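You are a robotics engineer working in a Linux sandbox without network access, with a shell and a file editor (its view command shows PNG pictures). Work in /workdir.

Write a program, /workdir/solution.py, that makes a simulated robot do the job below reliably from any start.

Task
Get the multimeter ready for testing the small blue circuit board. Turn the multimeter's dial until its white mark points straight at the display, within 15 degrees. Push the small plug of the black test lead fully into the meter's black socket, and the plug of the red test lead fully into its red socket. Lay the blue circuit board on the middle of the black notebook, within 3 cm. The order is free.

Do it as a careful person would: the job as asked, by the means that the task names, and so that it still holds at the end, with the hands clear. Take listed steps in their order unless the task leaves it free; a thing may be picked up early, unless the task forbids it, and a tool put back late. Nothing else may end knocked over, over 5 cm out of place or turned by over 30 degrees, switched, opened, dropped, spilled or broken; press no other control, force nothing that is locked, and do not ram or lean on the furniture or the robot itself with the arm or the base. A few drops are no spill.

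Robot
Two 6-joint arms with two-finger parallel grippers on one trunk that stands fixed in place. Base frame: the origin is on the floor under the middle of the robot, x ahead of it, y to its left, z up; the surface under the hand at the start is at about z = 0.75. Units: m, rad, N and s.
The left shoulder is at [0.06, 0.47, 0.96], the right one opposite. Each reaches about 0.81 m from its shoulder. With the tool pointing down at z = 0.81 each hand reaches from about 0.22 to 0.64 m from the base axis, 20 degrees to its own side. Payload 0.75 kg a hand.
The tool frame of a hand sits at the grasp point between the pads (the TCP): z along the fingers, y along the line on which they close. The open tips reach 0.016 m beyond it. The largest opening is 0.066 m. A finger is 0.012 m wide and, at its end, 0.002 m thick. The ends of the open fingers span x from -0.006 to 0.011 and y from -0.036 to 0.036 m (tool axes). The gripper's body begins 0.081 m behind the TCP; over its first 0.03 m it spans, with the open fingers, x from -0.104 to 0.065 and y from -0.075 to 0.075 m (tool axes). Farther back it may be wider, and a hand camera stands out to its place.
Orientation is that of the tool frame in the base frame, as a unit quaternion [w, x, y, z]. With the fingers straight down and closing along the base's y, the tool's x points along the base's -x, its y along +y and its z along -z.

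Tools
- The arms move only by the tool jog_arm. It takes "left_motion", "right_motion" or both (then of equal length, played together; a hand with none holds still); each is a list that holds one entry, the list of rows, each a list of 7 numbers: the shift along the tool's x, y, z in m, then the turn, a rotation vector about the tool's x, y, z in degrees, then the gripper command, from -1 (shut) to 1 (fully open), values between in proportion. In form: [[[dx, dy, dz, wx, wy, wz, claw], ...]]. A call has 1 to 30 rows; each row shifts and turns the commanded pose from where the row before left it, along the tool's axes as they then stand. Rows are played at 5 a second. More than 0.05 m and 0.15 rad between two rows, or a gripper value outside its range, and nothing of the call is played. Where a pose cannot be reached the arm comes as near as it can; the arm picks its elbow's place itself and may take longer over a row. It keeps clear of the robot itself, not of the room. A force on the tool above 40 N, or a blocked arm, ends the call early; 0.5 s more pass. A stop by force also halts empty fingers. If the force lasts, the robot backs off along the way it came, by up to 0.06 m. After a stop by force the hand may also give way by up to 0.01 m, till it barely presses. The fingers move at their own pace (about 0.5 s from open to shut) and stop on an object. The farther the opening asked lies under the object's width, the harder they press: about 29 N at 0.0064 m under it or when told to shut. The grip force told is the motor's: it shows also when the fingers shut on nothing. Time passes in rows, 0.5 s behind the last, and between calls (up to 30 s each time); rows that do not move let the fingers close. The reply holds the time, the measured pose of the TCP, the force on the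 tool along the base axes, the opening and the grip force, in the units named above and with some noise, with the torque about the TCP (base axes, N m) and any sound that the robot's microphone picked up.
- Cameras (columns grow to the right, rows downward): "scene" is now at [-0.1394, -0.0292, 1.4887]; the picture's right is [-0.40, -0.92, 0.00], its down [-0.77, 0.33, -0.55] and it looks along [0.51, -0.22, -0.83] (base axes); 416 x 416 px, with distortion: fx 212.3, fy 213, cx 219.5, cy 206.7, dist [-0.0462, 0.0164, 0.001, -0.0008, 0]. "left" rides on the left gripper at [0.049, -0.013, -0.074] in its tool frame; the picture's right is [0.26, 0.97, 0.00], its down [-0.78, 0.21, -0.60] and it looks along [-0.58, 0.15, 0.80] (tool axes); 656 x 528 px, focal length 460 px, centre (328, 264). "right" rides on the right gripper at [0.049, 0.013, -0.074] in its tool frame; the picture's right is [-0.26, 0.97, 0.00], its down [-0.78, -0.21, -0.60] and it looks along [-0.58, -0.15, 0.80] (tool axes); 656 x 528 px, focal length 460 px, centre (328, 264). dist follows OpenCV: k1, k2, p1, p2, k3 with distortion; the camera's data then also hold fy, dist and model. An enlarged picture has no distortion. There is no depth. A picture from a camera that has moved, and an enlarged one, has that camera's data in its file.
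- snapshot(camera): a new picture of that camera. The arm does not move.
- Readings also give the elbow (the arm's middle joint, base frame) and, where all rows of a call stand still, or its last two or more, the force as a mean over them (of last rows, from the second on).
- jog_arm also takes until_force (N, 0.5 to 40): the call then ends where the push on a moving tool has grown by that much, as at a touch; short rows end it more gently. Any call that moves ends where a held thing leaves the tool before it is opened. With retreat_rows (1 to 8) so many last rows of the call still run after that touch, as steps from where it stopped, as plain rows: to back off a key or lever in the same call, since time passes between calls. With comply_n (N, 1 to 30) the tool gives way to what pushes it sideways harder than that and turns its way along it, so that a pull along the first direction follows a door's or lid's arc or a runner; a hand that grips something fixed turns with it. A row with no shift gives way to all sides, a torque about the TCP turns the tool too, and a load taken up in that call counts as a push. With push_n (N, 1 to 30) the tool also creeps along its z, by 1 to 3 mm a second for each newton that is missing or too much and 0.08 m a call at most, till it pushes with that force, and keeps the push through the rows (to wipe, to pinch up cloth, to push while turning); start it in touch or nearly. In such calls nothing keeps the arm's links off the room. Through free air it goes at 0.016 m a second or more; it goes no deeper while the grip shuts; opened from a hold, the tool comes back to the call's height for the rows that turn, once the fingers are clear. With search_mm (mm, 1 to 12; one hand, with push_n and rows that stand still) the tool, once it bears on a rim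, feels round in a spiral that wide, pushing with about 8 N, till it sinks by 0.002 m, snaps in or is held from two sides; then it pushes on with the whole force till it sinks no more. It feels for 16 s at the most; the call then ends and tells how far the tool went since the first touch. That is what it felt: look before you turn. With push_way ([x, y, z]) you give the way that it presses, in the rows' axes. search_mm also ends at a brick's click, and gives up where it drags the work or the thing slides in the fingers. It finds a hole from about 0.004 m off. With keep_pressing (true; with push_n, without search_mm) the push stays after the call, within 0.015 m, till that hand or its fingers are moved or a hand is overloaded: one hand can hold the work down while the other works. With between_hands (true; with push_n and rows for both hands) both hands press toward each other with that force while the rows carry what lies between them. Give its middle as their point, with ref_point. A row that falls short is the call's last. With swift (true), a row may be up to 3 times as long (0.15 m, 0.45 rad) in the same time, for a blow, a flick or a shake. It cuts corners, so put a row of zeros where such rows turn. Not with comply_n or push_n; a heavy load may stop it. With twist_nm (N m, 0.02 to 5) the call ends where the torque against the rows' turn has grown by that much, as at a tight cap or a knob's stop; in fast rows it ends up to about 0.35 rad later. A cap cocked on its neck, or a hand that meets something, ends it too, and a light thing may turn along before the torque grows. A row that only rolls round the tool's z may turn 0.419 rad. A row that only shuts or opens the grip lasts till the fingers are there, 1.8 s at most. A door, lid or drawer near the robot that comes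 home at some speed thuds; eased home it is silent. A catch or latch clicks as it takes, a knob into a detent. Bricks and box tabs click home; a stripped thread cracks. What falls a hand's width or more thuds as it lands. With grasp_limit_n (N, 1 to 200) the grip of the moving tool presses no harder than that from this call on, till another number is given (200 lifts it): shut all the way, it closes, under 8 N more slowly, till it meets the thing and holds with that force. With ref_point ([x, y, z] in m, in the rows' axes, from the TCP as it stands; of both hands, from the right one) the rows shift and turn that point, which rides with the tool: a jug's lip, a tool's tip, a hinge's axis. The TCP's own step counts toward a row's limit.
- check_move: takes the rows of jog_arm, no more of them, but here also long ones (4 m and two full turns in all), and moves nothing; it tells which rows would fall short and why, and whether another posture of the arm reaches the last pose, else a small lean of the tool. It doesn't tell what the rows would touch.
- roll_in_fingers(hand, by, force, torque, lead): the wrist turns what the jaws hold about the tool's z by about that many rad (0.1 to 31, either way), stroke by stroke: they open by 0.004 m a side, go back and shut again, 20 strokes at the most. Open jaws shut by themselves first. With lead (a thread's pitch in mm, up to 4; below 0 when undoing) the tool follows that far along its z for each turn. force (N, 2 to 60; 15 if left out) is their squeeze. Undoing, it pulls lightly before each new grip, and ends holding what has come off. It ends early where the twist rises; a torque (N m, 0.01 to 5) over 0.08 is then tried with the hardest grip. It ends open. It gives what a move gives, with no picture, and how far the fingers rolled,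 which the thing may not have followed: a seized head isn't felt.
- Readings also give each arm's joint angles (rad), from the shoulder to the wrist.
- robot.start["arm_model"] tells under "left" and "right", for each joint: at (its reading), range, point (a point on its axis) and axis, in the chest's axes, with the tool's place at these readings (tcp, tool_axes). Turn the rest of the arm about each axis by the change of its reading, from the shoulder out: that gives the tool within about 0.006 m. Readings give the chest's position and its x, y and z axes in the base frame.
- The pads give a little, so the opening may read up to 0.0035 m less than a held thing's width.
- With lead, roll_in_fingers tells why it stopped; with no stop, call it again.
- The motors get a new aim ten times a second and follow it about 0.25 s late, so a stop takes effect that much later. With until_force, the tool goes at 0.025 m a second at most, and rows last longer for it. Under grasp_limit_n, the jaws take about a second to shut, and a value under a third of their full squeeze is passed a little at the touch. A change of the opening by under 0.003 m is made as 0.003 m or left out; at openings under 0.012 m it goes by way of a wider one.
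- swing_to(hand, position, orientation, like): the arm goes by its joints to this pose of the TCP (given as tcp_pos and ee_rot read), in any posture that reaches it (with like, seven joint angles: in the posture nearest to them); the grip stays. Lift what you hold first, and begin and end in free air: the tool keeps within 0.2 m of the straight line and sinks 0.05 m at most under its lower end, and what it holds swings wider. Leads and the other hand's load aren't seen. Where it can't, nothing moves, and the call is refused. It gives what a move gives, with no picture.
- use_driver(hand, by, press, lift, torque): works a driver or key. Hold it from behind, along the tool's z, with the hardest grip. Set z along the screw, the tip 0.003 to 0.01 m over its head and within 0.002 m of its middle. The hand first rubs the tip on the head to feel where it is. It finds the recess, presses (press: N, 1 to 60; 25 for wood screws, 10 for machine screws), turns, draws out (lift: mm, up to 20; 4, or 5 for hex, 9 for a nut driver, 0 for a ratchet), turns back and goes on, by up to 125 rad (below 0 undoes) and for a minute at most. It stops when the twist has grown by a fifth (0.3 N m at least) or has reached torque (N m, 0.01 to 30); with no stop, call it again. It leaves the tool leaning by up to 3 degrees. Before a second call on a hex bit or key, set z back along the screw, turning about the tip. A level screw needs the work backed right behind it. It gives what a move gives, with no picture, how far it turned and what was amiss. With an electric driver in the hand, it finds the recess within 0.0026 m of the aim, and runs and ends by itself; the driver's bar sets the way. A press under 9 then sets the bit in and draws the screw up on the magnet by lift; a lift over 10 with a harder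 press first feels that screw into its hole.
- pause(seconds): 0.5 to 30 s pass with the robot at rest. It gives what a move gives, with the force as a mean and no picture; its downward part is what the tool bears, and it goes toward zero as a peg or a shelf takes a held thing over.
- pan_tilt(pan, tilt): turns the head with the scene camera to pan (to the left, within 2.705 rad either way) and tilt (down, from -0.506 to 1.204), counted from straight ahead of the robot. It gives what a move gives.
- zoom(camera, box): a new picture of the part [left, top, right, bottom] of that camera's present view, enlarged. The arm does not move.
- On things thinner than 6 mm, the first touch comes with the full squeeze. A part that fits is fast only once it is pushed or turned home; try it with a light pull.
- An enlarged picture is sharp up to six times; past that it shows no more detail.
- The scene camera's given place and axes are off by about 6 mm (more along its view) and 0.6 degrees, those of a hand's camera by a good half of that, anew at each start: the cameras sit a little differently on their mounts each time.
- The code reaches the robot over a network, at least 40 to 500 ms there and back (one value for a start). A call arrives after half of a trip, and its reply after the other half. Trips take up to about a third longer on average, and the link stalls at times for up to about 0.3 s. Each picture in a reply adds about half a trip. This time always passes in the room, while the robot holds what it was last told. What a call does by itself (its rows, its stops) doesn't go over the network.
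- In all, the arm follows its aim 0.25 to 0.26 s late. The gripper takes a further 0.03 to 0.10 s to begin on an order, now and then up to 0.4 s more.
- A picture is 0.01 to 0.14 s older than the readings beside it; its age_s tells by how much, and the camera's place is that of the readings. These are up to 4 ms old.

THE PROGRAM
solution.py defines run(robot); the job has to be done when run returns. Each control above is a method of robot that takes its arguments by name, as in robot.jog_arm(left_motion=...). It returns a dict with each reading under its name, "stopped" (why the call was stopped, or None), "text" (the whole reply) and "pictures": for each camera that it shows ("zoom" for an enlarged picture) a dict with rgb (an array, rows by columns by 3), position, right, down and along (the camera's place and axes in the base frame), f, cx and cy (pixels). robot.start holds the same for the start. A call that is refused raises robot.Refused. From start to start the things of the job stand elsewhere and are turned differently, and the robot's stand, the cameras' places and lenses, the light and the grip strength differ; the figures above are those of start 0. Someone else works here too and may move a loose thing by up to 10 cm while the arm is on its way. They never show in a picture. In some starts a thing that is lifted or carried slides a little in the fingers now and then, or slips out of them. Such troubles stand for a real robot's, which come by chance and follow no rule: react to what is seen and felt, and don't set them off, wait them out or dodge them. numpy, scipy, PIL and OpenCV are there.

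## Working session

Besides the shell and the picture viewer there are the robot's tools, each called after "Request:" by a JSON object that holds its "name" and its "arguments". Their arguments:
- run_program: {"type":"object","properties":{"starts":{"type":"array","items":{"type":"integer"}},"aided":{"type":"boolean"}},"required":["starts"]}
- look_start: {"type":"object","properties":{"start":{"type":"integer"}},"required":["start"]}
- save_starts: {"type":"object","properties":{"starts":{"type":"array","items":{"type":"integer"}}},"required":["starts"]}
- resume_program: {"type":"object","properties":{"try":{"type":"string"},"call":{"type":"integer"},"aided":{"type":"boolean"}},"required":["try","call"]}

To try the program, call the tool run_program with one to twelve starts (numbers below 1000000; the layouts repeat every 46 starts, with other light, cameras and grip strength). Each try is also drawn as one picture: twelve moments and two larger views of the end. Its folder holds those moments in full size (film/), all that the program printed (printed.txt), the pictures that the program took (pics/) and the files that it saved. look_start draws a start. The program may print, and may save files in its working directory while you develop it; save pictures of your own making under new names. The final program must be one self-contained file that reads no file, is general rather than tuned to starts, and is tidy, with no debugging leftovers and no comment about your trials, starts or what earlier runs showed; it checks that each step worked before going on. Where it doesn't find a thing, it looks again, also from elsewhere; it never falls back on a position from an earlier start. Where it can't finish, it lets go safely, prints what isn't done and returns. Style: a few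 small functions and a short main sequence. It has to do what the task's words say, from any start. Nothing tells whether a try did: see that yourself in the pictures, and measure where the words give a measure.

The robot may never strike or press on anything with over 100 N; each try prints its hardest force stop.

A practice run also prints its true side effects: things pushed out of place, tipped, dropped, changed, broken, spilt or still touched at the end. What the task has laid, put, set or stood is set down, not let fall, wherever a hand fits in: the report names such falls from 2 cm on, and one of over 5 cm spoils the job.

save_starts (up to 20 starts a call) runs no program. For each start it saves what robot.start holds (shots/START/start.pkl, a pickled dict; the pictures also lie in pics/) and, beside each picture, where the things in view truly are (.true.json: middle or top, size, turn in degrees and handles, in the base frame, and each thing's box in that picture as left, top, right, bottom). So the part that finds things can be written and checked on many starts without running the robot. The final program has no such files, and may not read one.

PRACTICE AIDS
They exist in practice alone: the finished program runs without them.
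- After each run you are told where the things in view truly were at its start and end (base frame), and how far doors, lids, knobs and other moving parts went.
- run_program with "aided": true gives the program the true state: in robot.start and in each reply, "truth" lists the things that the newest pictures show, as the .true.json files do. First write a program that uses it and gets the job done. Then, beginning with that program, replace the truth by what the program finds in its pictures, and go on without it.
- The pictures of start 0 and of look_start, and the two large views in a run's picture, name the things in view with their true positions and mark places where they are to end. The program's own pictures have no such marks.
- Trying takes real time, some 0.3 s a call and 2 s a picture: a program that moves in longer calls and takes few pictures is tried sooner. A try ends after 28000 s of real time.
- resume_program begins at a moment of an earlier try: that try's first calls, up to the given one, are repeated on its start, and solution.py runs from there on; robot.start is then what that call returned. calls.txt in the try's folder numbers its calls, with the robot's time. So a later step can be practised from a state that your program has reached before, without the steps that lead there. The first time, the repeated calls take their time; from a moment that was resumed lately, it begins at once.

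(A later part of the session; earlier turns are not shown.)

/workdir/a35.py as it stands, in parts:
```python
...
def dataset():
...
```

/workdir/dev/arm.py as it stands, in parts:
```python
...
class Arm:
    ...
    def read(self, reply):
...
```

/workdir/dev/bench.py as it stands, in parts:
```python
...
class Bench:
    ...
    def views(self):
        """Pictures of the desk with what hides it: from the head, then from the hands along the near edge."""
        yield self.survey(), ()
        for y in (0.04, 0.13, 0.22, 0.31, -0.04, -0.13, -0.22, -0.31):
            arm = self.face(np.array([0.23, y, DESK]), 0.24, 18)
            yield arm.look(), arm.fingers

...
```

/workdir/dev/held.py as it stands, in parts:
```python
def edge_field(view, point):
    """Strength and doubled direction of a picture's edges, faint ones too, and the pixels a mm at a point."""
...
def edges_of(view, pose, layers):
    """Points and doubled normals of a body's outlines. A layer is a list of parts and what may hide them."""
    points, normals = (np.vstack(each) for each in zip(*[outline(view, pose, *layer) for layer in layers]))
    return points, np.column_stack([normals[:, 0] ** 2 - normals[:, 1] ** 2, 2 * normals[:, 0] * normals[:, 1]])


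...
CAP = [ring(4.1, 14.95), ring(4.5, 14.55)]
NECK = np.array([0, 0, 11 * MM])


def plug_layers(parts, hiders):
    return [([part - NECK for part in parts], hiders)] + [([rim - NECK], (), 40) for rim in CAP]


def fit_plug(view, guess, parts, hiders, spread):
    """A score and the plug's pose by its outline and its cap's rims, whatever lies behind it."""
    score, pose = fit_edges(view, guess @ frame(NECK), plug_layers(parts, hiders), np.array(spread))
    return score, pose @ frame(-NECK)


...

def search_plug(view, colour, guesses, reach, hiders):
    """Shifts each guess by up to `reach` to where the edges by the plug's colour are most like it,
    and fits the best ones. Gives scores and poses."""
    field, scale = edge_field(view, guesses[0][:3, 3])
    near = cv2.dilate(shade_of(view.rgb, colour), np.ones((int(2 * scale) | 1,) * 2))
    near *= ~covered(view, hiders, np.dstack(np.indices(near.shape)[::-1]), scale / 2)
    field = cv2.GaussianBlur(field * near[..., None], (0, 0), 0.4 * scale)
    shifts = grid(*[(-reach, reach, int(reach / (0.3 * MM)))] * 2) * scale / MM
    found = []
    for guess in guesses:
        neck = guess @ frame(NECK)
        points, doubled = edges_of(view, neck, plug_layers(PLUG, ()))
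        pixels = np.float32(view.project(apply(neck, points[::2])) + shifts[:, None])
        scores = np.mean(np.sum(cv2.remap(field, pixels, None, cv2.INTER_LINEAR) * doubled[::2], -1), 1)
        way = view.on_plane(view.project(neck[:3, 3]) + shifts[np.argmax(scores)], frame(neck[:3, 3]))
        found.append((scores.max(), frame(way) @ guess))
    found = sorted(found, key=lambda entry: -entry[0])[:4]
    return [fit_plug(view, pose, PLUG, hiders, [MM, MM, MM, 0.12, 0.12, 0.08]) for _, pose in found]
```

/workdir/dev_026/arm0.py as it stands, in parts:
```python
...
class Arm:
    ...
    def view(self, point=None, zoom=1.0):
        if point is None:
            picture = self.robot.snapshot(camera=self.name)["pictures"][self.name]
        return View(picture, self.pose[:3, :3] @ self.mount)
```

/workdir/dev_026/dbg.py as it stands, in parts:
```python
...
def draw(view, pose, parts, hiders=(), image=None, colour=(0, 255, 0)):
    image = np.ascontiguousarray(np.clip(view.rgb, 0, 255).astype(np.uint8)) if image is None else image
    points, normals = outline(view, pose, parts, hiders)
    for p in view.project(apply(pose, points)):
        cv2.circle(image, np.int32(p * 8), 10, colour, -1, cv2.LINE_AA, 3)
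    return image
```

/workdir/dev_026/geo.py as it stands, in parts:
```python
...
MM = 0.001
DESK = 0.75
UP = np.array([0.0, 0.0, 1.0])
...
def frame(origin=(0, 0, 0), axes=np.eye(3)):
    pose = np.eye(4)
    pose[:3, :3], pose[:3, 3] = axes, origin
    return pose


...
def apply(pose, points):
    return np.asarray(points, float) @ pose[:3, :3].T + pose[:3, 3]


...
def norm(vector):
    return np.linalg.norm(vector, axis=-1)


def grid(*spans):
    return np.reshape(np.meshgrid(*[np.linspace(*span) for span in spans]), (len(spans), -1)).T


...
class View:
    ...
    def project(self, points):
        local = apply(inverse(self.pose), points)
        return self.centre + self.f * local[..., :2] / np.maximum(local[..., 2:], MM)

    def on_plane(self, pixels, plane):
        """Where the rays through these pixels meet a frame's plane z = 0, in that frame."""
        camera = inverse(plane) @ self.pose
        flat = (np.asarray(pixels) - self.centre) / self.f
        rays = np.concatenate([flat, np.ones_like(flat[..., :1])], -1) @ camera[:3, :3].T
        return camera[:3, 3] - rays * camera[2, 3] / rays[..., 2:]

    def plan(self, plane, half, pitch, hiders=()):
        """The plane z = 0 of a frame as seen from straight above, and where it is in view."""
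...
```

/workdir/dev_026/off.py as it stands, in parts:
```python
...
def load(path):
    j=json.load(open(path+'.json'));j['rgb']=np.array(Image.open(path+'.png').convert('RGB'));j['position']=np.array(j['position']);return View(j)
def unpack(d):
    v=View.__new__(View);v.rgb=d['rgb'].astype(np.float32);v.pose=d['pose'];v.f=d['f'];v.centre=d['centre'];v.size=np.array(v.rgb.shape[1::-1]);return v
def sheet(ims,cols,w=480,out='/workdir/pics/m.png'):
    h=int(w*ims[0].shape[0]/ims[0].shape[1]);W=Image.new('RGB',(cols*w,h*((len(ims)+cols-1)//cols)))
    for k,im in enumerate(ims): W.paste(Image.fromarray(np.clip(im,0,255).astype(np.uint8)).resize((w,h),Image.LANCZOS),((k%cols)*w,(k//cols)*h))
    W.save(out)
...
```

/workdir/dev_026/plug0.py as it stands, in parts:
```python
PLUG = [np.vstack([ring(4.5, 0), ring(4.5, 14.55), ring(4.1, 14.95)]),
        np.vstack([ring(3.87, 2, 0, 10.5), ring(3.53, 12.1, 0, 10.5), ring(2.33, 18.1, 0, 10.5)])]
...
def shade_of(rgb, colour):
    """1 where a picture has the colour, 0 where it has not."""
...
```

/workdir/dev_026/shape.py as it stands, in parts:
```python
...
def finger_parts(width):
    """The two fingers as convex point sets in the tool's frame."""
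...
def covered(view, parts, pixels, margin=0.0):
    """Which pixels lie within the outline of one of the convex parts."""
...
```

```bash
cd /workdir && cat dev/dial.py dev/board.py dev/lead.py dev/main.py dev/xlib.py
```

```text
def dial_grips(bench, arm, mark):
    """Costs and poses that hold the dial's bar and can roll it to the display."""
    roll = np.radians(wrap(mark - 90)) * arm.sense
    bar = bench.meter @ level([0, 0, 5 * MM], mark)
    for lean, flip in product(range(0, 30, 4), (0, 180)):
        outward = arm.bearing(bar[:3, 3])
        pose = frame(bar[:3, 3]) @ downward(outward, lean) @ turn("z", outward - heading(bar) + flip)
        pose = pose @ frame([0, 0, -TIP[2]])
        turned = pose @ turn("z", mark - 90)
        if all(arm.reaches(each, bench.blocks) for each in (raised(pose, 0.025), pose, turned)):
            first, last = arm.joints_for(pose)[5], arm.joints_for(turned)[5]
            if abs(last - first - roll) < 0.1:
                yield lean / 10 + 3 * arm.strain(pose) + abs(first + last) / 20, pose


def turn_dial(bench):
    """True where the dial's mark is seen to point at the display; else turns it there."""
    arm = bench.face(bench.meter[:3, 3], 0.16)
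    mark = mark_direction(bench.see_meter(arm), bench.meter)
    if mark is None:
        raise Trouble("the dial's mark does not show")
    if abs(mark - 90) < 8:
        return True
    pose, = cheapest(dial_grips(bench, arm, mark), "the dial is out of reach")
    on_meter = inverse(bench.meter) @ pose
    arm.travel(raised(pose, 0.025), bench.blocks)
    bench.see_meter(arm)
    arm.grip(0.022)
    arm.settle(bench.meter @ on_meter)
    arm.grip(0)
    tell(arm, "dial shut")
    if arm.width > 3 * MM:
        roll = np.eye(6)[5] * np.radians(wrap(mark - 90)) * arm.sense
        arm.press(TIP, 12, arm.aim + np.outer(np.linspace(-0.15, 1.1, 26).clip(0, 1), roll))
        tell(arm, "dial turned")
        arm.relax()
    arm.release(0.022)
    return False


def find_notebook(bench):
    score, notebook = spot_body(bench.desk, "dark", frame([0.55, 0, DESK]), NOTEBOOK, yawed(4, 180), 0.28, 3 * MM)
    trace("notebook", round(score, 2), show(notebook))
    if score < 0.6:
        raise Trouble("the notebook was not found")
    return notebook


def find_board(bench):
    """The blue board, on the desk or on the notebook, and the middle of the notebook's cover."""
    for view, hiders in bench.views():
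        score, board = spot_body(view, "blue", frame([0.45, 0, DESK]), BOARD, yawed(10, 180), 0.35, 1.5 * MM, hiders)
        trace("board", round(score, 2), show(board))
        if score > 0.4:
            notebook = find_notebook(bench)
            if gap(board[:3, 3], [(notebook, NOTEBOOK[0].max(0))]) < 0:
                board[:3, 3] = view.on_plane(view.project(board[:3, 3]), frame(COVER * UP)) + COVER * UP
            return board, np.r_[notebook[:2, 3], COVER]
    raise Trouble("the blue board was not found")


def see_board(arm, guess, reach):
    view = arm.look()
    score, board = spot_body(view, "blue", guess, BOARD, yawed(4, 180), reach, 0.7 * MM, arm.fingers)
    trace("see board", round(score, 2), show(board))
    keep("board", view, P=board, parts="BOARD")
    if score < 0.45:
        raise Trouble("the blue board is not where it was seen")
    return board, view


def pinch(place, yaw, tilt):
    """The tool's pose with the lowest corner of the fingertips at the height of a place."""
    return frame(place + 5 * MM * np.sin(np.radians(abs(tilt))) * UP) @ downward(yaw, tilt) @ frame(-TIP)


def board_grips(bench, arm, board, view):
    """Costs, poses and widths for taking the board by two edges that nothing lies against."""
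    for quarter, tilt, along in product(range(4), (15, 0, 28), (0, -8 * MM, 8 * MM)):
        side, width = board @ turn("z", 90 * quarter) @ frame([along, 0, 0]), (32 * MM, 42 * MM)[quarter % 2]
        pose = pinch(side[:3, 3], heading(side), tilt)
        room = gap(apply(pose, finger_edges(width + 0.012)), bench.blocks[1:])
        if room > 2 * MM and arm.reaches(pose, bench.blocks) and arm.reaches(raised(pose, 0.03), bench.blocks):
            clutter = 0
            for sign in (1, -1):
                image, seen = view.plan(side @ frame([0, sign * (width / 2 + 7 * MM), 0]), (7 * MM, 5 * MM), MM)
                clutter += np.mean(np.where(seen, image[..., 1] < 0.55 * np.percentile(view.rgb[..., 1], 70), 0.2))
            outward = abs(wrap(heading(side) - arm.bearing(side[:3, 3])))
            yield 4 * clutter + abs(tilt - 15) / 50 + outward / 400 + 15 * abs(along) + arm.strain(pose), pose, width


def board_places(bench, arm, target, held):
    """Costs and poses for laying the held board down at a target."""
    for tilt, aside in product(range(12, 41, 4), (0, -25, 25)):
        pose = pinch(target, arm.bearing(target) + aside, tilt)
        pose = frame((target - apply(pose, held[:3, 3])) * [1, 1, 0]) @ pose
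        if arm.reaches(pose, bench.blocks):
            yield tilt / 60 + arm.strain(pose), pose


def lay_board(bench):
    """True where the blue board is seen on the notebook's middle; else lays it there."""
    board, middle = find_board(bench)
    way = middle - board[:3, 3]
    if norm(way[:2]) < 0.02:
        return True
    arm = bench.face(board[:3, 3], 0.17, arms=[min(bench.arms, key=lambda arm: max(norm([middle, board[:3, 3]] - arm.shoulder)))])
    board, view = see_board(arm, board, 0.025)
    pose, width = cheapest(board_grips(bench, arm, board, view), "the blue board is out of reach")
    place, = cheapest(board_places(bench, arm, board[:3, 3] + way, inverse(pose) @ board), "the notebook is out of reach")
    trace("PLAN board", arm.name, show(pose), width, show(place), round(arm.slack(place), 3))
    arm.travel(raised(pose, 0.03), bench.blocks)
    pose = frame(see_board(arm, board, 0.008)[0][:3, 3] - board[:3, 3]) @ pose
    arm.grip(width + 0.012)
    arm.settle(raised(pose, 0.01), 1.5 * MM)
    arm.glide(raised(pose, -2 * MM))
    arm.grip(0)
    tell(arm, "board shut")
    if abs(arm.width - width) < 5 * MM:
        arm.rise(0.02)
        arm.travel(arm.pose_at(arm.lifted(arm.solve(place), place[2, 3] + 0.022)), bench.blocks, 0.6)
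        tell(arm, "board over")
        arm.glide(raised(place, -2 * MM))
        tell(arm, "board laid")
        keep("laid", arm.look())
    arm.release(width + 0.012)
    return False


PLUG_OPENING = 24 * MM
AWAY = {"red": 90, "black": -90}


def plug_grips(bench, plug):
    """Costs, arms and tool poses in the plug's frame for taking it across its lead."""
    for arm, flip, tilt in product(bench.arms, (180, 0), (12, 22, 2, -10, 32, -22)):
        grip = frame([0, 0, 7 * MM]) @ downward(flip, tilt) @ frame(-TIP)
        pose = plug @ grip
        room = gap(apply(pose, finger_edges(PLUG_OPENING)), bench.blocks[1:])
        if room > 2 * MM and arm.reaches(pose, bench.blocks) and arm.reaches(raised(pose, 0.03), bench.blocks):
            yield abs(tilt - 12) / 40 + flip / 900 + max(1 - room / 0.01, 0) + arm.strain(pose), arm, grip


def carry_cost(bench, arm, plug, place, grip):
    """The cost of taking a plug to a place: least where its lead runs back the way it came."""
    pose = place @ grip
    if not (arm.reaches(pose, bench.blocks) and arm.reaches(raised(pose, 0.025), bench.blocks)):
        return np.inf
    change = np.degrees(arm.joints_for(pose) - arm.solve(plug @ grip)) * arm.sense
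    turned = change[0] - change[5] + wrap(heading(place) - heading(plug) - change[0] + change[5])
    trail = apply(inverse(plug), place[:3, 3]) - [0.06, 0, 0]
    return ((turned - np.degrees(np.arctan2(-trail[1], -trail[0]))) / 120) ** 2 + 2 * arm.strain(pose)


def room_beside(other, pose):
    """How near the fingers at a pose come to a seated plug, both in the meter's frame."""
    tips = apply(pose, np.vstack([finger_edges(width) for width in (8 * MM, 14 * MM)]))
    spine = apply(other, np.linspace([0, 0, 0], [18 * MM, 0, 0], 7))
    return norm((tips[tips[:, 2] < 17 * MM, None] - spine)[..., :2]).min(initial=1) - 4.5 * MM


def plug_plans(bench, colour, plug):
    """Costs, arms, grips and places in the meter's frame for taking the plug to its socket."""
    for (cost, arm, grip), swing in product(plug_grips(bench, plug), range(-90, 91, 15)):
        place = level(SOCKETS[colour], AWAY[colour] + swing)
        room = min([room_beside(other, place @ grip) for other in bench.seated.values()], default=1)
        if room > 0:
            cost += (swing / 150) ** 2 + max(1 - room / (4 * MM), 0)
            yield cost + carry_cost(bench, arm, plug, bench.meter @ place, grip), arm, grip, place


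def stopovers(bench, arm, colour, plug, grip):
    """Costs and poses on the bare desk where the plug can be stood and gripped anew."""
    target = (apply(bench.meter, SOCKETS[colour]) + [0.3, 0, DESK]) / 2
    places = [place for place in bench.free_places() if gap(place, bench.blocks[1:]) > 0.04]
    for place in sorted(places, key=lambda place: norm(place - target))[:24:3]:
        cost, yaw = min((carry_cost(bench, arm, plug, level(place, yaw), grip), yaw) for yaw in range(0, 360, 30))
        if cost < np.inf:
            onward = min((plan[0] for plan in plug_plans(bench, colour, level(place, yaw))), default=np.inf)
            yield 2 * cost + min(onward, 10), level(place, yaw)


def see_plug(arm, colour, guess, reach):
    """The pose of a plug on the desk near a guess, or None."""
    middle = apply(guess, [4 * MM, 0, 8 * MM])
    view = arm.look(middle, norm(apply(arm.pose, arm.lens.pose[:3, 3]) - middle) / (0.025 + 1.5 * reach))
    score, plug = spot_body(view, colour, level([*guess[:2, 3], DESK]), PLUG, yawed(10), reach, 0.5 * MM, arm.fingers)
    plug, fits = fit_outline(view, shade_of(view.rgb, colour), plug, PLUG, [0.003, 0.003, 0.001, 0.07, 0.07, 0.2],
                             np.array([2, 1.2, 0.7, 0.5]) * MM, arm.fingers)
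    trace("see plug", colour, round(score, 2), round(fits, 2), show(plug))
    keep("plug", view, P=plug, tool=arm.pose, width=arm.width, colour=colour)
    return plug if score > 0.55 and fits > 0.45 else None


def see_held(arm, held):
    """The plug's pose in the fingers, from the last one."""
    if not 6 * MM < arm.width < 11 * MM:
        raise Trouble("the plug is not in the fingers")
    view = arm.look(apply(arm.pose, TIP), 2.6)
    near = [arm.fingers[int(arm.lens.pose[1, 3] > 0)]]
    fits = []
    for slid in (0, 4 * MM, -4 * MM, 8 * MM):
        guess = arm.pose @ held @ frame(slid * UP)
        fits.append(fit_plug(view, guess, PLUG + [PIN], near, [0.0015, 0.0007, 0.002, 0.02, 0.12, 0.12]))
        if fits[-1][1] > 1.1:
            break
    plug, score = max(fits, key=lambda fit: fit[1])
    trace("see held", round(score, 2), np.round(step_to(arm.pose @ held, plug) * [1e3, 1e3, 1e3, 57, 57, 57], 1), arm.width)
    keep("held", view, P=plug, tool=arm.pose, width=arm.width, guess=arm.pose @ held)
    return inverse(arm.pose) @ plug


def find_plug(bench, colour):
    """Looks from near by at whatever is like the plug, till it is the plug."""
    tried = [np.zeros(3)]
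    for view, hiders in bench.views():
        for score, guess in sorted(plug_likenesses(view, colour, hiders), key=lambda entry: -entry[0])[:3]:
            trace("guess", round(score, 2), show(guess))
            if score > 0.62 - 0.06 * bench.tries and norm(tried - guess[:3, 3]).min() > 0.025:
                if not any(any(plug_grips(bench, guess @ turned)) for turned in yawed(60, 180)):
                    continue
                tried.append(guess[:3, 3])
                plug = see_plug(bench.face(guess[:3, 3], 0.15), colour, guess, 0.025)
                if plug is not None:
                    return level(plug[:3, 3], heading(plug))
    raise Trouble(f"the {colour} plug was not found")


def pick_plug(bench, arm, colour, plug, grip):
    """Takes the plug and lifts it; gives its pose in the fingers."""
    bench.take(arm)
    arm.travel(raised(plug @ grip, 0.03), bench.blocks)
    arm.grip(PLUG_OPENING)
    for height, reach in [(0.012, 0.02), (0, 0.004)]:
        plug = see_plug(arm, colour, plug, reach)
        if plug is None:
            raise Trouble(f"the {colour} plug is not where it was seen")
        arm.settle(raised(level(plug[:3, 3], heading(plug)) @ grip, height), 1.3 * MM)
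    held = inverse(arm.pose) @ plug
    held[1, 3] = 0
    arm.grip(0)
    tell(arm, "plug shut")
    arm.rise(0.025)
    return see_held(arm, held)


def stand_plug(bench, arm, place, held):
    arm.travel(raised(place, 0.02) @ inverse(held), bench.blocks, 0.7)
    held = see_held(arm, held)
    arm.settle(raised(place, 0.006) @ inverse(held), 2 * MM)
    arm.glide(raised(place, -MM) @ inverse(held))
    tell(arm, "plug stood")
    arm.release(PLUG_OPENING)


def push_home(arm, held, most, floor):
    """Presses the held plug straight down, ever harder, and tells whether it snapped in."""
    rest = np.array([arm.aim] * 2)
    for force in range(6, most + 1, 5):
        pressed = arm.snapped or arm.press(held[:3, 3], force, rest)
        tell(arm, f"press {force} {np.round(apply(arm.pose, held[:3, 3]) * 1e3, 1)}")
        if arm.snapped or not pressed or apply(arm.pose, held[:3, 3])[2] < floor:
            break
    trace("PUSH", force, arm.snapped, arm.force)
    arm.relax()
    return arm.snapped


def seat_plug(bench, arm, place, held):
    """Brings the held plug over its socket and pushes it in. Gives None, or where it will not go
    in, its pose in the fingers."""
    def over(height, shift=0.0):
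        return bench.meter @ place @ frame([shift, 0, height]) @ inverse(held)

    arm.travel(over(0.025), bench.blocks, 0.7)
    held = see_held(arm, held)
    bench.see_meter(arm)
    arm.snapped = False
    for shift, most in [(0, 31), (0, 36), (1.5 * MM, 31), (-1.5 * MM, 31), (0, 46)]:
        arm.glide(over(0.011))
        held = see_held(arm, held)
        bench.see_meter(arm)
        tip = apply(inverse(held), TIP)
        if not (abs(tip[0]) < 5 * MM and 3 * MM < tip[2] < 12 * MM and arm.reaches(over(0), bench.blocks, 0.004)):
            break
        arm.settle(over(0.007, shift), 0.7 * MM)
        arm.glide(over(0.0018, shift))
        trace("before push", np.round(step_to(bench.meter @ place, arm.pose @ held)[:3] * 1e3, 1), "socket", np.round(apply(bench.meter, place[:3, 3]) * 1e3, 1))
        home = push_home(arm, held, most, (bench.meter @ place)[2, 3] - 3.5 * MM)
        trace("RESULT", arm.name, home, round(arm.slack(arm.pose), 3), [bench.see_meter(arm), np.round(step_to(bench.meter @ place, arm.pose @ see_held(arm, held)) * [1e3, 1e3, 1e3, 57, 57, 57], 1)][1])
        if home:
            arm.release(14 * MM)
            return None
    return held


def plug_is_in(bench, colour):
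    """Whether the plug is seen to stand in its socket as it was pushed in."""
    arm = bench.face(apply(bench.meter, [0, -0.02, 0]), 0.16, 22)
    bench.see_meter(arm)
    place = bench.meter @ bench.seated[colour]
    view = arm.look(apply(place, [0, 0, 8 * MM]), 3.5)
    plug, score = fit_plug(view, place, PLUG, arm.fingers, [0.0005, 0.0005, 0.0005, 0.02, 0.02, 0.1])
    trace("SEATED", colour, round(score, 2), np.round(step_to(place, plug) * [1e3, 1e3, 1e3, 57, 57, 57], 1))
    keep("seated", view, P=plug, tool=arm.pose, width=arm.width)
    return True


def plug_in(bench, colour):
    """True where the plug is seen in its socket; else takes it there, or to a better place."""
    if colour in bench.seated:
        if plug_is_in(bench, colour):
            return True
        del bench.seated[colour]
    plug = find_plug(bench, colour)
    plans = [plan for plan in plug_plans(bench, colour, plug) if plan[0] < 3 + bench.tries]
    grips = [(*grip, None) for grip in plug_grips(bench, plug)]
    arm, grip, place = cheapest(plans or grips, f"the {colour} plug is out of reach")
    trace("PLAN", colour, round(min(p[0] for p in plans or grips), 2), arm.name, "flip", round(heading(grip) + 180) % 360, "tilt", round(-np.degrees(np.arcsin(grip[2, 0]))), "swing", None if place is None else round(wrap(heading(place) - AWAY[colour])))
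    held = pick_plug(bench, arm, colour, plug, grip)
    if place is not None:
        held = seat_plug(bench, arm, place, held)
    if held is None:
        bench.seated[colour] = place
    else:
        stopover, = cheapest([*stopovers(bench, arm, colour, plug, grip), (100, plug)], "")
        trace("STOPOVER", show(stopover))
        stand_plug(bench, arm, stopover, held)
    return False


def persist(bench, step, *details):
    """Repeats a step till it sees its work done; after trouble it lets go and looks anew."""
    for bench.tries in range(8):
        try:
            if bench.in_doubt:
                bench.find_meter()
            if step(bench, *details):
                return True
        except (Trouble, bench.robot.Refused) as trouble:
            print(f"Trying again: {trouble}.")
            trace("TROUBLE", trouble)
            bench.let_go()
    return False


def run(robot):
    bench = Bench(robot)
    done = {"the dial": persist(bench, turn_dial), "the blue board": persist(bench, lay_board)}
    for colour in sorted(SOCKETS, key=lambda colour: -norm(apply(bench.meter, SOCKETS[colour]))):
        done[f"the {colour} plug"] = persist(bench, plug_in, colour)
    for arm in bench.arms:
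        bench.park(arm)
    print("Not done: " + (", ".join(name for name in done if not done[name]) or "nothing") + ".")
    print('\n'.join(l[:110] for l in LOG if l.startswith(('PLAN','RESULT','PUSH','STOP','SEATED')))[:2500])  # dbg


import pickle
from PIL import Image
np.set_printoptions(suppress=True,linewidth=200)
N=[0]
LOG=[]
def trace(*w):
    LOG.append(' '.join(str(x) for x in w));open('log.txt','a').write(LOG[-1]+'\n')
def save(img,tag):
    N[0]+=1;Image.fromarray(np.clip(img,0,255).astype(np.uint8)).save(f'd{N[0]:02d}_{tag}.png')
def keep(tag,v,**k):
    N[0]+=1;trace('keep',N[0],tag)
    pickle.dump(dict(tag=tag,n_=N[0],rgb=v.rgb.astype(np.uint8),pose=v.pose,f=v.f,centre=v.centre,**k),open('views.pkl','ab'))
def truth(r,name):
    return [t for t in r['truth'] if t['name']==name]
def tell(a,tag):
    r=a.reply
    trace(tag,r['stopped'],show(a.pose),a.force,r[a.name+'_ft_torque'],r[a.name+'_width'],r[a.name+'_gripper_force'],[l for l in r['text'].split('\n') if not l.startswith(('left','right','chest','head','clock','truth'))])
def checkpoint(tag,bench,**k):
    arms=[{n:v for n,v in a.__dict__.items() if n not in('robot','reply','lens')}|{'lensd':a.lens.__dict__} for a in bench.arms]
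    pickle.dump((arms,{n:v for n,v in bench.__dict__.items() if n not in('robot','arms','pattern')},bench.pattern.__dict__,k),open(f'ck_{tag}.pkl','wb'));trace('checkpoint',tag,[a.reply.get('clock') for a in bench.arms])
def restore(robot,path):
    st,b,f,k=pickle.load(open(path,'rb'));bench=Bench.__new__(Bench);bench.__dict__.update(b);bench.robot=robot;bench.arms=[]
    bench.pattern=Face.__new__(Face);bench.pattern.__dict__=f
    for s in st:
        a=Arm.__new__(Arm);a.lens=View.__new__(View);a.lens.__dict__=s.pop('lensd');a.__dict__.update(s);a.robot=robot;a.read(robot.start);bench.arms.append(a)
    return bench,k
```

```bash
cd /workdir && cat a35.py a36.py dev/off.py vw3.py; ls runs | tail -30
```

```text
exec(''.join(open(f'dev/{n}.py').read() for n in ('geo','dbg','meter','shape','plug','held','off')))
import os
def dataset():
    if os.path.exists('plugset.pkl'): return pickle.load(open('plugset.pkl','rb'))
    S=[]
    for run in sorted(glob.glob('runs/026_*')+glob.glob('runs/027_*')):
        seen=[]
        for d in views(run):
            if d['tag']=='plug':
                key=np.r_[d['P'][:2,3],d['pose'][:3,3]]
                if all(norm(key-k)>0.008 for k in seen): seen.append(key);d['run']=run[5:].replace('start','');S.append(d)
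    pickle.dump(S,open('plugset.pkl','wb'));return S
def one(i):
    d=S[i];v=unpack(d);t=time.time();H=[apply(d['tool'],p) for p in finger_parts(d['width'])]
    g=frame([*(d['P'][:2,3]+np.random.default_rng(i).normal(0,0.004,2)),DESK])
    R=search_plug(v,d['colour'],[g@resting(y,0) for y in range(0,360,10)],0.02,H)
    return max(R,key=lambda e:e[0]),time.time()-t
if __name__=='__main__':
    S=dataset();print(len(S))
    from multiprocessing import Pool
    cv2.setNumThreads(1)
    R=Pool(2).map(one,range(len(S)));pickle.dump(R,open('plugres.pkl','wb'));print(np.mean([r[1] for r in R]));print(np.sort([round(r[0][0],2) for r in R]))
exec(open('a35.py').read().split("if __name__")[0])
S=dataset();R=pickle.load(open('plugres.pkl','rb'));lo,hi=float(sys.argv[1]),float(sys.argv[2]);ims=[]
for i in np.argsort([r[0][0] for r in R]):
    (s,P),_=R[i];d=S[i]
    if lo<=s<hi:
        v=unpack(d);im=draw(v,P,PLUG,(),np.uint8(255*(d['rgb']/255.)**0.8));cv2.putText(im,f"{i} {d['run']} {d['colour']} {s:.2f}",(5,35),0,1.2,(0,255,255),3);ims.append(im)
sheet(ims[:int(sys.argv[3])],7,260)
import pickle,glob,json,sys,time
from PIL import Image
np.set_printoptions(suppress=True,linewidth=200,precision=4)
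def load(path):
    j=json.load(open(path+'.json'));j['rgb']=np.array(Image.open(path+'.png').convert('RGB'));j['position']=np.array(j['position']);return View(j)
def unpack(d):
    v=View.__new__(View);v.rgb=d['rgb'].astype(np.float32);v.pose=d['pose'];v.f=d['f'];v.centre=d['centre'];v.size=np.array(v.rgb.shape[1::-1]);return v
def sheet(ims,cols,w=480,out='/workdir/pics/m.png'):
    h=int(w*ims[0].shape[0]/ims[0].shape[1]);W=Image.new('RGB',(cols*w,h*((len(ims)+cols-1)//cols)))
    for k,im in enumerate(ims): W.paste(Image.fromarray(np.clip(im,0,255).astype(np.uint8)).resize((w,h),Image.LANCZOS),((k%cols)*w,(k//cols)*h))
    W.save(out)
def views(run):
    f=open(run+'/views.pkl','rb');out=[]
    while True:
        try: d=pickle.load(f)
        except EOFError: return out
        out+=d if isinstance(d,list) else [d]
class Fake:
    def __init__(s,n=1): s.start=pickle.load(open(f'/workdir/shots/{n}/start.pkl','rb'))
# usage: vw3.py cols width gamma run:n,n run:n,n
exec(''.join(open(f'dev/{n}.py').read() for n in ('geo','dbg','meter','shape','plug','off')))
ims=[]
for spec in sys.argv[4:]:
  run,ns=spec.split(':');D=views('runs/'+run.replace('_','_start'))
  for d in D:
    if d['tag'] in ns.split(',') or str(d.get('n_')) in ns.split(','):
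        v=unpack(d);im=np.uint8(255*(d['rgb']/255.)**float(sys.argv[3]))
        if d['tag']=='survey': im=np.ascontiguousarray(np.rot90(im[290:910,70:570],1))
        if 'P' in d and 'tool' in d: im=draw(v,d['P'],PLUG,[apply(d['tool'],p) for p in finger_parts(d['width'])],im)
        im=cv2.resize(im,(656,528));cv2.putText(im,f"{run} {d.get('n_')} {d['tag']}",(5,25),0,0.9,(0,255,255),2);ims.append(im)
sheet(ims,int(sys.argv[1]),int(sys.argv[2]))
023_start10
024_start1
024_start12
025_start0
025_start1
025_start2
025_start3
025_start4
025_start5
025_start6
025_start7
026_start0
026_start2
026_start3
026_start5
026_start6
026_start7
027_start10
027_start13
027_start2
027_start3
027_start4
027_start6
027_start8
027_start9
028_start1
028_start4
028_start9
029_start1
029_start9
```

```bash
cd /workdir && cat > a37.py <<'E'
exec(open('a35.py').read().split("if __name__")[0])
S=dataset();R=pickle.load(open('plugres.pkl','rb'))
def filled(view,shade,pose,hiders):
    spots=np.vstack([grid((0,0,1),(0,0,1),(3,13,6)),grid((3,16,8),(0,0,1),(10.5,10.5,1)),grid((-3,3,3),(-3,3,3),(8,8,1))])*MM
    px=view.project(apply(pose,spots));free=~covered(view,hiders,px,0)
    v=cv2.remap(shade,np.float32(px[None]),None,cv2.INTER_LINEAR)[0]
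    return v[free].mean() if free.any() else 0
out=[]
for i,d in enumerate(S):
    (s,P),_=R[i];v=unpack(d);H=[apply(d['tool'],p) for p in finger_parts(d['width'])]
    out.append((round(s,2),i,d['colour'],round(float(filled(v,shade_of(v.rgb,d['colour']),P,H)),2),round(np.degrees(np.arccos(P[2,2]))),round((P[2,3]-DESK)*1e3,1)))
print(' '.join(f"{a}:{b}{c[0]}/{d}/{e}/{f}" for a,b,c,d,e,f in sorted(out)))
E
python3 a37.py
```

```text
0.05:24b/0.0/3/-0.4 0.07:29b/0.0/1/-0.1 0.07:34b/0.0/9/0.3 0.09:33b/0.0/4/-0.3 0.26:32b/0.0/2/0.3 0.31:31b/1.0/8/0.0 0.38:117r/0.79/6/0.2 0.4:28b/0.0/8/-0.3 0.41:23b/0.0/3/-0.2 0.41:116r/0.73/5/0.2 0.46:120r/0.71/4/0.3 0.47:119r/0.74/4/-0.6 0.48:15r/0.2/14/0.4 0.49:26b/0.98/6/-1.9 0.49:30b/1.0/9/-1.9 0.49:38r/1.0/18/0.3 0.49:103b/1.0/5/-0.9 0.49:115r/0.77/5/0.5 0.5:3r/1.0/1/-0.4 0.51:21b/0.81/8/-0.5 0.52:14r/1.0/14/-0.9 0.52:22b/0.93/3/0.4 0.53:20b/1.0/9/-2.1 0.55:118r/0.89/16/-0.4 0.56:105b/0.87/22/-0.5 0.56:113r/0.93/8/-0.0 0.57:4r/0.98/22/0.3 0.57:112r/1.0/26/0.8 0.58:16r/1.0/18/-0.4 0.59:111r/1.0/18/-1.2 0.59:114r/0.92/13/0.4 0.6:17r/1.0/16/0.7 0.63:18r/1.0/18/0.0 0.63:25b/0.96/1/0.1 0.65:39r/0.0/4/0.6 0.69:27b/1.0/12/-1.5 0.74:19b/0.97/18/0.8 0.75:12r/0.87/8/-0.6 0.78:5r/1.0/19/1.7 0.86:13r/0.13/14/1.1 0.86:49b/1.0/25/1.0 0.86:104b/1.0/25/0.7 1.12:41r/1.0/0/-0.9 1.21:40r/1.0/3/0.9 1.29:7r/1.0/1/-0.5 1.29:42r/0.99/0/-0.7 1.4:86r/0.74/1/1.4 1.41:74r/1.0/1/-0.7 1.42:8r/1.0/1/-0.8 1.44:71r/1.0/11/-0.1 1.44:76r/1.0/8/0.4 1.46:10r/1.0/0/-0.3 1.53:60b/0.99/7/-0.5 1.54:6r/1.0/3/0.3 1.55:65b/0.85/1/-0.6 1.55:102b/0.97/6/1.1 1.56:51b/0.93/0/-1.1 1.56:77b/0.98/6/1.1 1.57:63r/1.0/1/-0.3 1.58:73r/1.0/1/-0.4 1.58:109r/1.0/1/-1.4 1.59:67r/0.98/1/-0.3 1.6:1b/1.0/0/-0.9 1.6:57b/1.0/0/-1.5 1.6:66b/0.79/5/-1.6 1.61:82b/0.83/1/0.1 1.61:96b/1.0/5/-0.7 1.62:90r/1.0/4/0.5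 1.62:91r/1.0/4/0.4 1.63:52b/0.91/0/-0.9 1.64:9r/1.0/1/-0.3 1.64:46r/0.99/5/1.1 1.64:72r/0.83/10/0.6 1.64:106b/0.94/12/0.1 1.65:44b/1.0/4/0.3 1.66:70r/1.0/12/-0.2 1.66:99r/0.99/5/0.9 1.67:87r/0.98/0/-0.4 1.68:0b/0.95/6/-0.2 1.68:43b/1.0/8/1.2 1.68:58b/1.0/0/-1.1 1.68:121b/0.95/1/-0.1 1.7:80b/0.98/1/-0.8 1.71:98b/1.0/2/-0.9 1.73:35b/0.98/0/-0.9 1.73:53r/0.96/3/0.8 1.73:61b/0.87/6/0.5 1.74:110r/1.0/0/-0.9 1.76:62r/0.98/0/-0.3 1.77:95b/0.94/4/0.2 1.78:54r/1.0/4/-0.0 1.78:89r/1.0/2/1.0 1.78:97b/1.0/5/-0.9 1.79:47r/1.0/5/1.2 1.79:84r/0.96/2/0.7 1.79:100r/1.0/6/1.1 1.81:108r/1.0/5/-1.3 1.82:81b/0.95/0/-0.9 1.83:36b/0.96/0/-1.3 1.84:45b/1.0/4/0.6 1.84:56b/0.94/0/-0.1 1.84:124r/1.0/5/1.1 1.84:125r/0.96/2/1.6 1.85:2b/1.0/0/-0.4 1.87:37b/1.0/0/-0.5 1.87:64r/1.0/1/-0.0 1.87:68r/0.91/1/-0.3 1.88:11r/1.0/1/-0.4 1.88:59b/0.9/5/0.2 1.88:78b/0.98/6/1.1 1.88:85r/0.97/2/0.3 1.89:75r/1.0/2/0.0 1.89:79b/1.0/6/1.0 1.89:88r/0.96/1/0.4 1.9:83r/1.0/3/1.2 1.91:126r/0.96/1/1.4 1.93:92b/0.88/3/0.1 1.94:50b/0.93/0/0.5 2.01:69r/1.0/1/-0.9 2.01:107b/0.89/11/1.2 2.02:48r/1.0/5/1.3 2.05:101r/1.0/5/1.3 2.07:55r/1.0/3/-0.3 2.07:93b/0.93/0/0.1 2.15:122b/0.95/1/0.7 2.2:94b/0.96/0/0.0 2.27:123b/0.98/0/1.6
```

```bash
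cd /workdir && python3 - <<'E'
s=open('dev/held.py').read()
old=s[s.index('def search_plug'):]
new='''def search_plug(view, colour, guesses, reach, hiders):
    """The best score and pose of a plug that differs from one of the guesses by a shift within reach."""
    field, scale = edge_field(view, guesses[0][:3, 3])
    shade = np.float32(shade_of(view.rgb, colour))
    near = cv2.dilate(shade, np.ones((int(2 * scale) | 1,) * 2))
    hidden = covered(view, hiders, np.dstack(np.indices(near.shape)[::-1]), scale / 2)
    field = cv2.GaussianBlur(field * (near * ~hidden)[..., None], (0, 0), 0.4 * scale)
    shade[hidden] = 0.9

    def sample(image, pose, points, shifts=np.zeros((1, 2))):
        pixels = np.float32(view.project(apply(pose, points)) + shifts[:, None])
        return cv2.remap(image, pixels, None, cv2.INTER_LINEAR)

    shifts, found = grid(*[(-reach, reach, int(reach / (0.3 * MM)))] * 2) * scale / MM, []
    for guess in guesses:
        neck = guess @ frame(NECK)
        points, doubled = edges_of(view, neck, plug_layers(PLUG, ()))
        scores = np.mean(np.sum(sample(field, neck, points[::2], shifts) * doubled[::2], -1), 1)
        scores *= 1 + sample(shade, guess, CORE, shifts).mean(1)
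        way = view.on_plane(view.project(neck[:3, 3]) + shifts[np.argmax(scores)], frame(neck[:3, 3]))
        found.append((scores.max(), frame(way) @ guess))
    found = sorted(found, key=lambda entry: -entry[0])[:4]
    fits = [fit_plug(view, pose, PLUG, hiders, [MM, MM, MM, 0.12, 0.12, 0.08]) for _, pose in found]
    fits = [(score * (1 + sample(shade, pose, CORE).mean()) / 2, pose) for score, pose in fits]
    return max(fits, key=lambda fit: fit[0])
'''
s=s.replace(old,new).replace("NECK = np.array([0, 0, 11 * MM])\n","NECK = np.array([0, 0, 11 * MM])\nCORE = np.vstack([grid((0, 0, 1), (0, 0, 1), (3, 13, 3)), grid((6, 15, 4), (-1.5, 1.5, 2), (10.5, 10.5, 1))]) * MM\n")
open('dev/held.py','w').write(s)
s=open('a35.py').read()
s=s.replace("return max(R,key=lambda e:e[0]),time.time()-t","return R,time.time()-t")
open('a35.py','w').write(s)
E
cp plugres.pkl plugres0.pkl; OMP_NUM_THREADS=1 python3 a35.py; python3 - <<'E'
import pickle,numpy as np
A=pickle.load(open('/workdir/plugres0.pkl','rb'));B=pickle.load(open('/workdir/plugres.pkl','rb'))
for i,(a,b) in enumerate(zip(A,B)):
    (s,P),(t,Q)=a[0],b[0]
    dy=(np.degrees(np.arctan2(P[1,0],P[0,0])-np.arctan2(Q[1,0],Q[0,0]))+180)%360-180
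    if (s>1 or t>0.8) and (abs(dy)>4 or np.linalg.norm(P[:3,3]-Q[:3,3])>0.002 or t<1.25): print(i,round(s,2),round(t,2),round(dy),np.round((P[:3,3]-Q[:3,3])*1e3,1))
E
```

```text
127
5.728508823499904
[0.02 0.03 0.03 0.05 0.17 0.2  0.21 0.31 0.34 0.36 0.4  0.41 0.44 0.45 0.49 0.49 0.49 0.5  0.5  0.52 0.52 0.53 0.54 0.55 0.55 0.56 0.56 0.57 0.57 0.58 0.59 0.59 0.6  0.62 0.63 0.69 0.7  0.74 0.78
 0.86 0.86 0.91 1.12 1.21 1.28 1.29 1.41 1.42 1.44 1.44 1.46 1.51 1.52 1.53 1.54 1.55 1.56 1.56 1.57 1.58 1.58 1.59 1.6  1.6  1.61 1.61 1.62 1.62 1.63 1.63 1.63 1.64 1.64 1.64 1.65 1.66 1.66 1.66
 1.67 1.68 1.68 1.68 1.7  1.7  1.71 1.72 1.73 1.73 1.74 1.75 1.76 1.76 1.77 1.78 1.78 1.78 1.78 1.78 1.79 1.79 1.79 1.8  1.81 1.84 1.84 1.84 1.85 1.86 1.86 1.86 1.87 1.88 1.88 1.88 1.88 1.89 1.9
 1.92 1.95 1.98 2.02 2.03 2.05 2.07 2.13 2.16 2.18]
12 0.75 0.91 52 [ 0.7 -1.1 -0.6]
40 1.21 1.21 0 [0. 0. 0.]
41 1.12 1.12 0 [-0.  0.  0.]
49 0.86 0.86 0 [0. 0. 0.]
72 1.64 1.73 -180 [-0.1 -0.9  0.4]
82 1.61 1.88 179 [-0.   0.2  0.5]
86 1.4 1.7 56 [-0.1  0.1  0.7]
104 0.86 0.86 0 [0. 0. 0.]
```

```bash
cd /workdir && cat > a38.py <<'E'
exec(open('a35.py').read().split("if __name__")[0])
S=dataset();R=pickle.load(open('plugres.pkl','rb'));ims=[]
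for i in map(int,sys.argv[1:]):
    (s,P),_=R[i];d=S[i]
    v=unpack(d);im=draw(v,P,PLUG,(),np.uint8(255*(d['rgb']/255.)**0.7));cv2.putText(im,f"{i} {d['run']} {d['colour']} {s:.2f}",(5,35),0,1.2,(0,255,255),3);ims.append(im)
sheet(ims,4,360)
E
python3 a38.py 72 82 86 12 40 41 49 104
```

```text
(no output)
```

View /workdir/pics/m.png

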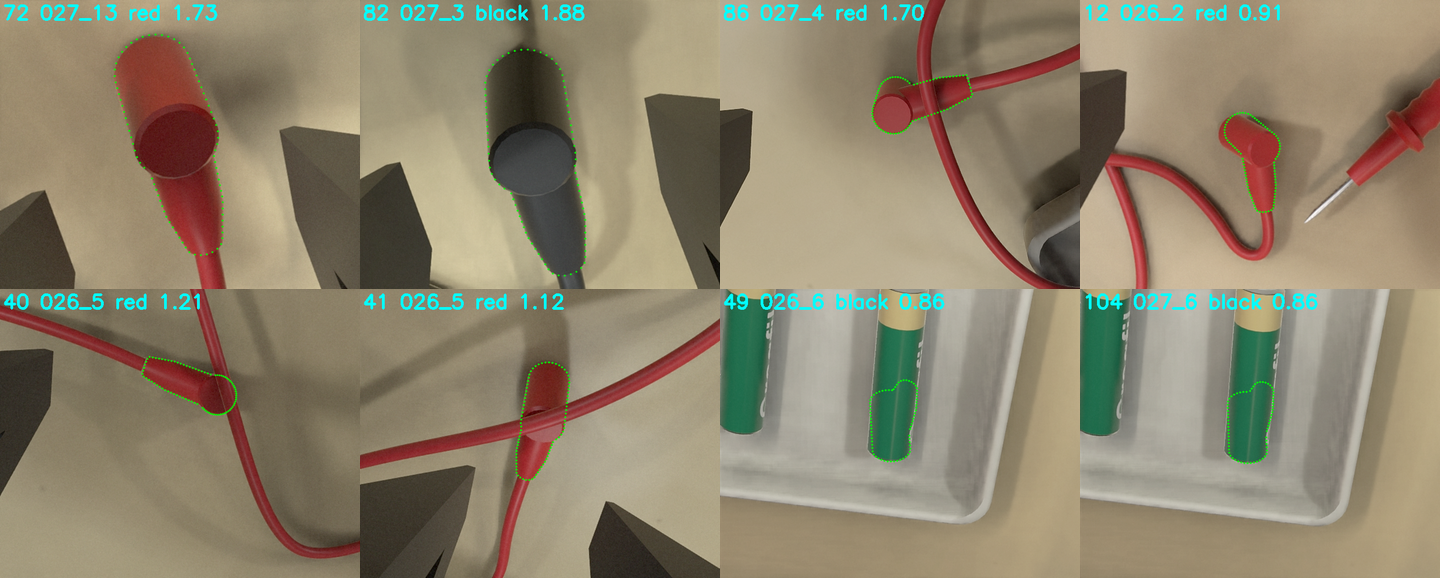

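```bash
cd /workdir && cat > a39.py <<'E'
exec(''.join(open(f'dev/{n}.py').read() for n in ('geo','dbg','meter','shape','plug','held','off')))
ims=[];S=[]
for run in sorted(glob.glob('runs/025_*')+glob.glob('runs/026_*')+glob.glob('runs/027_*')):
    try: D=[d for d in views(run) if d['tag']=='board']
    except Exception as e: continue
    for d in D[:1]:
        v=unpack(d);im,_=v.plan(d['P']@frame(2*MM*UP),(0.05,0.04),0.4*MM);im=np.uint8(255*(np.clip(im,0,255)/255)**0.8).copy()
        cv2.rectangle(im,(125-52,100-40),(125+52,100+40),(0,255,0),1);cv2.putText(im,run[5:].replace('start',''),(5,20),0,0.6,(0,255,255),2);ims.append(im);S.append((run,d))
pickle.dump(S,open('boardset.pkl','wb'))
sheet(ims,6,250)
E
python3 a39.py
```

```text
(no output)
```

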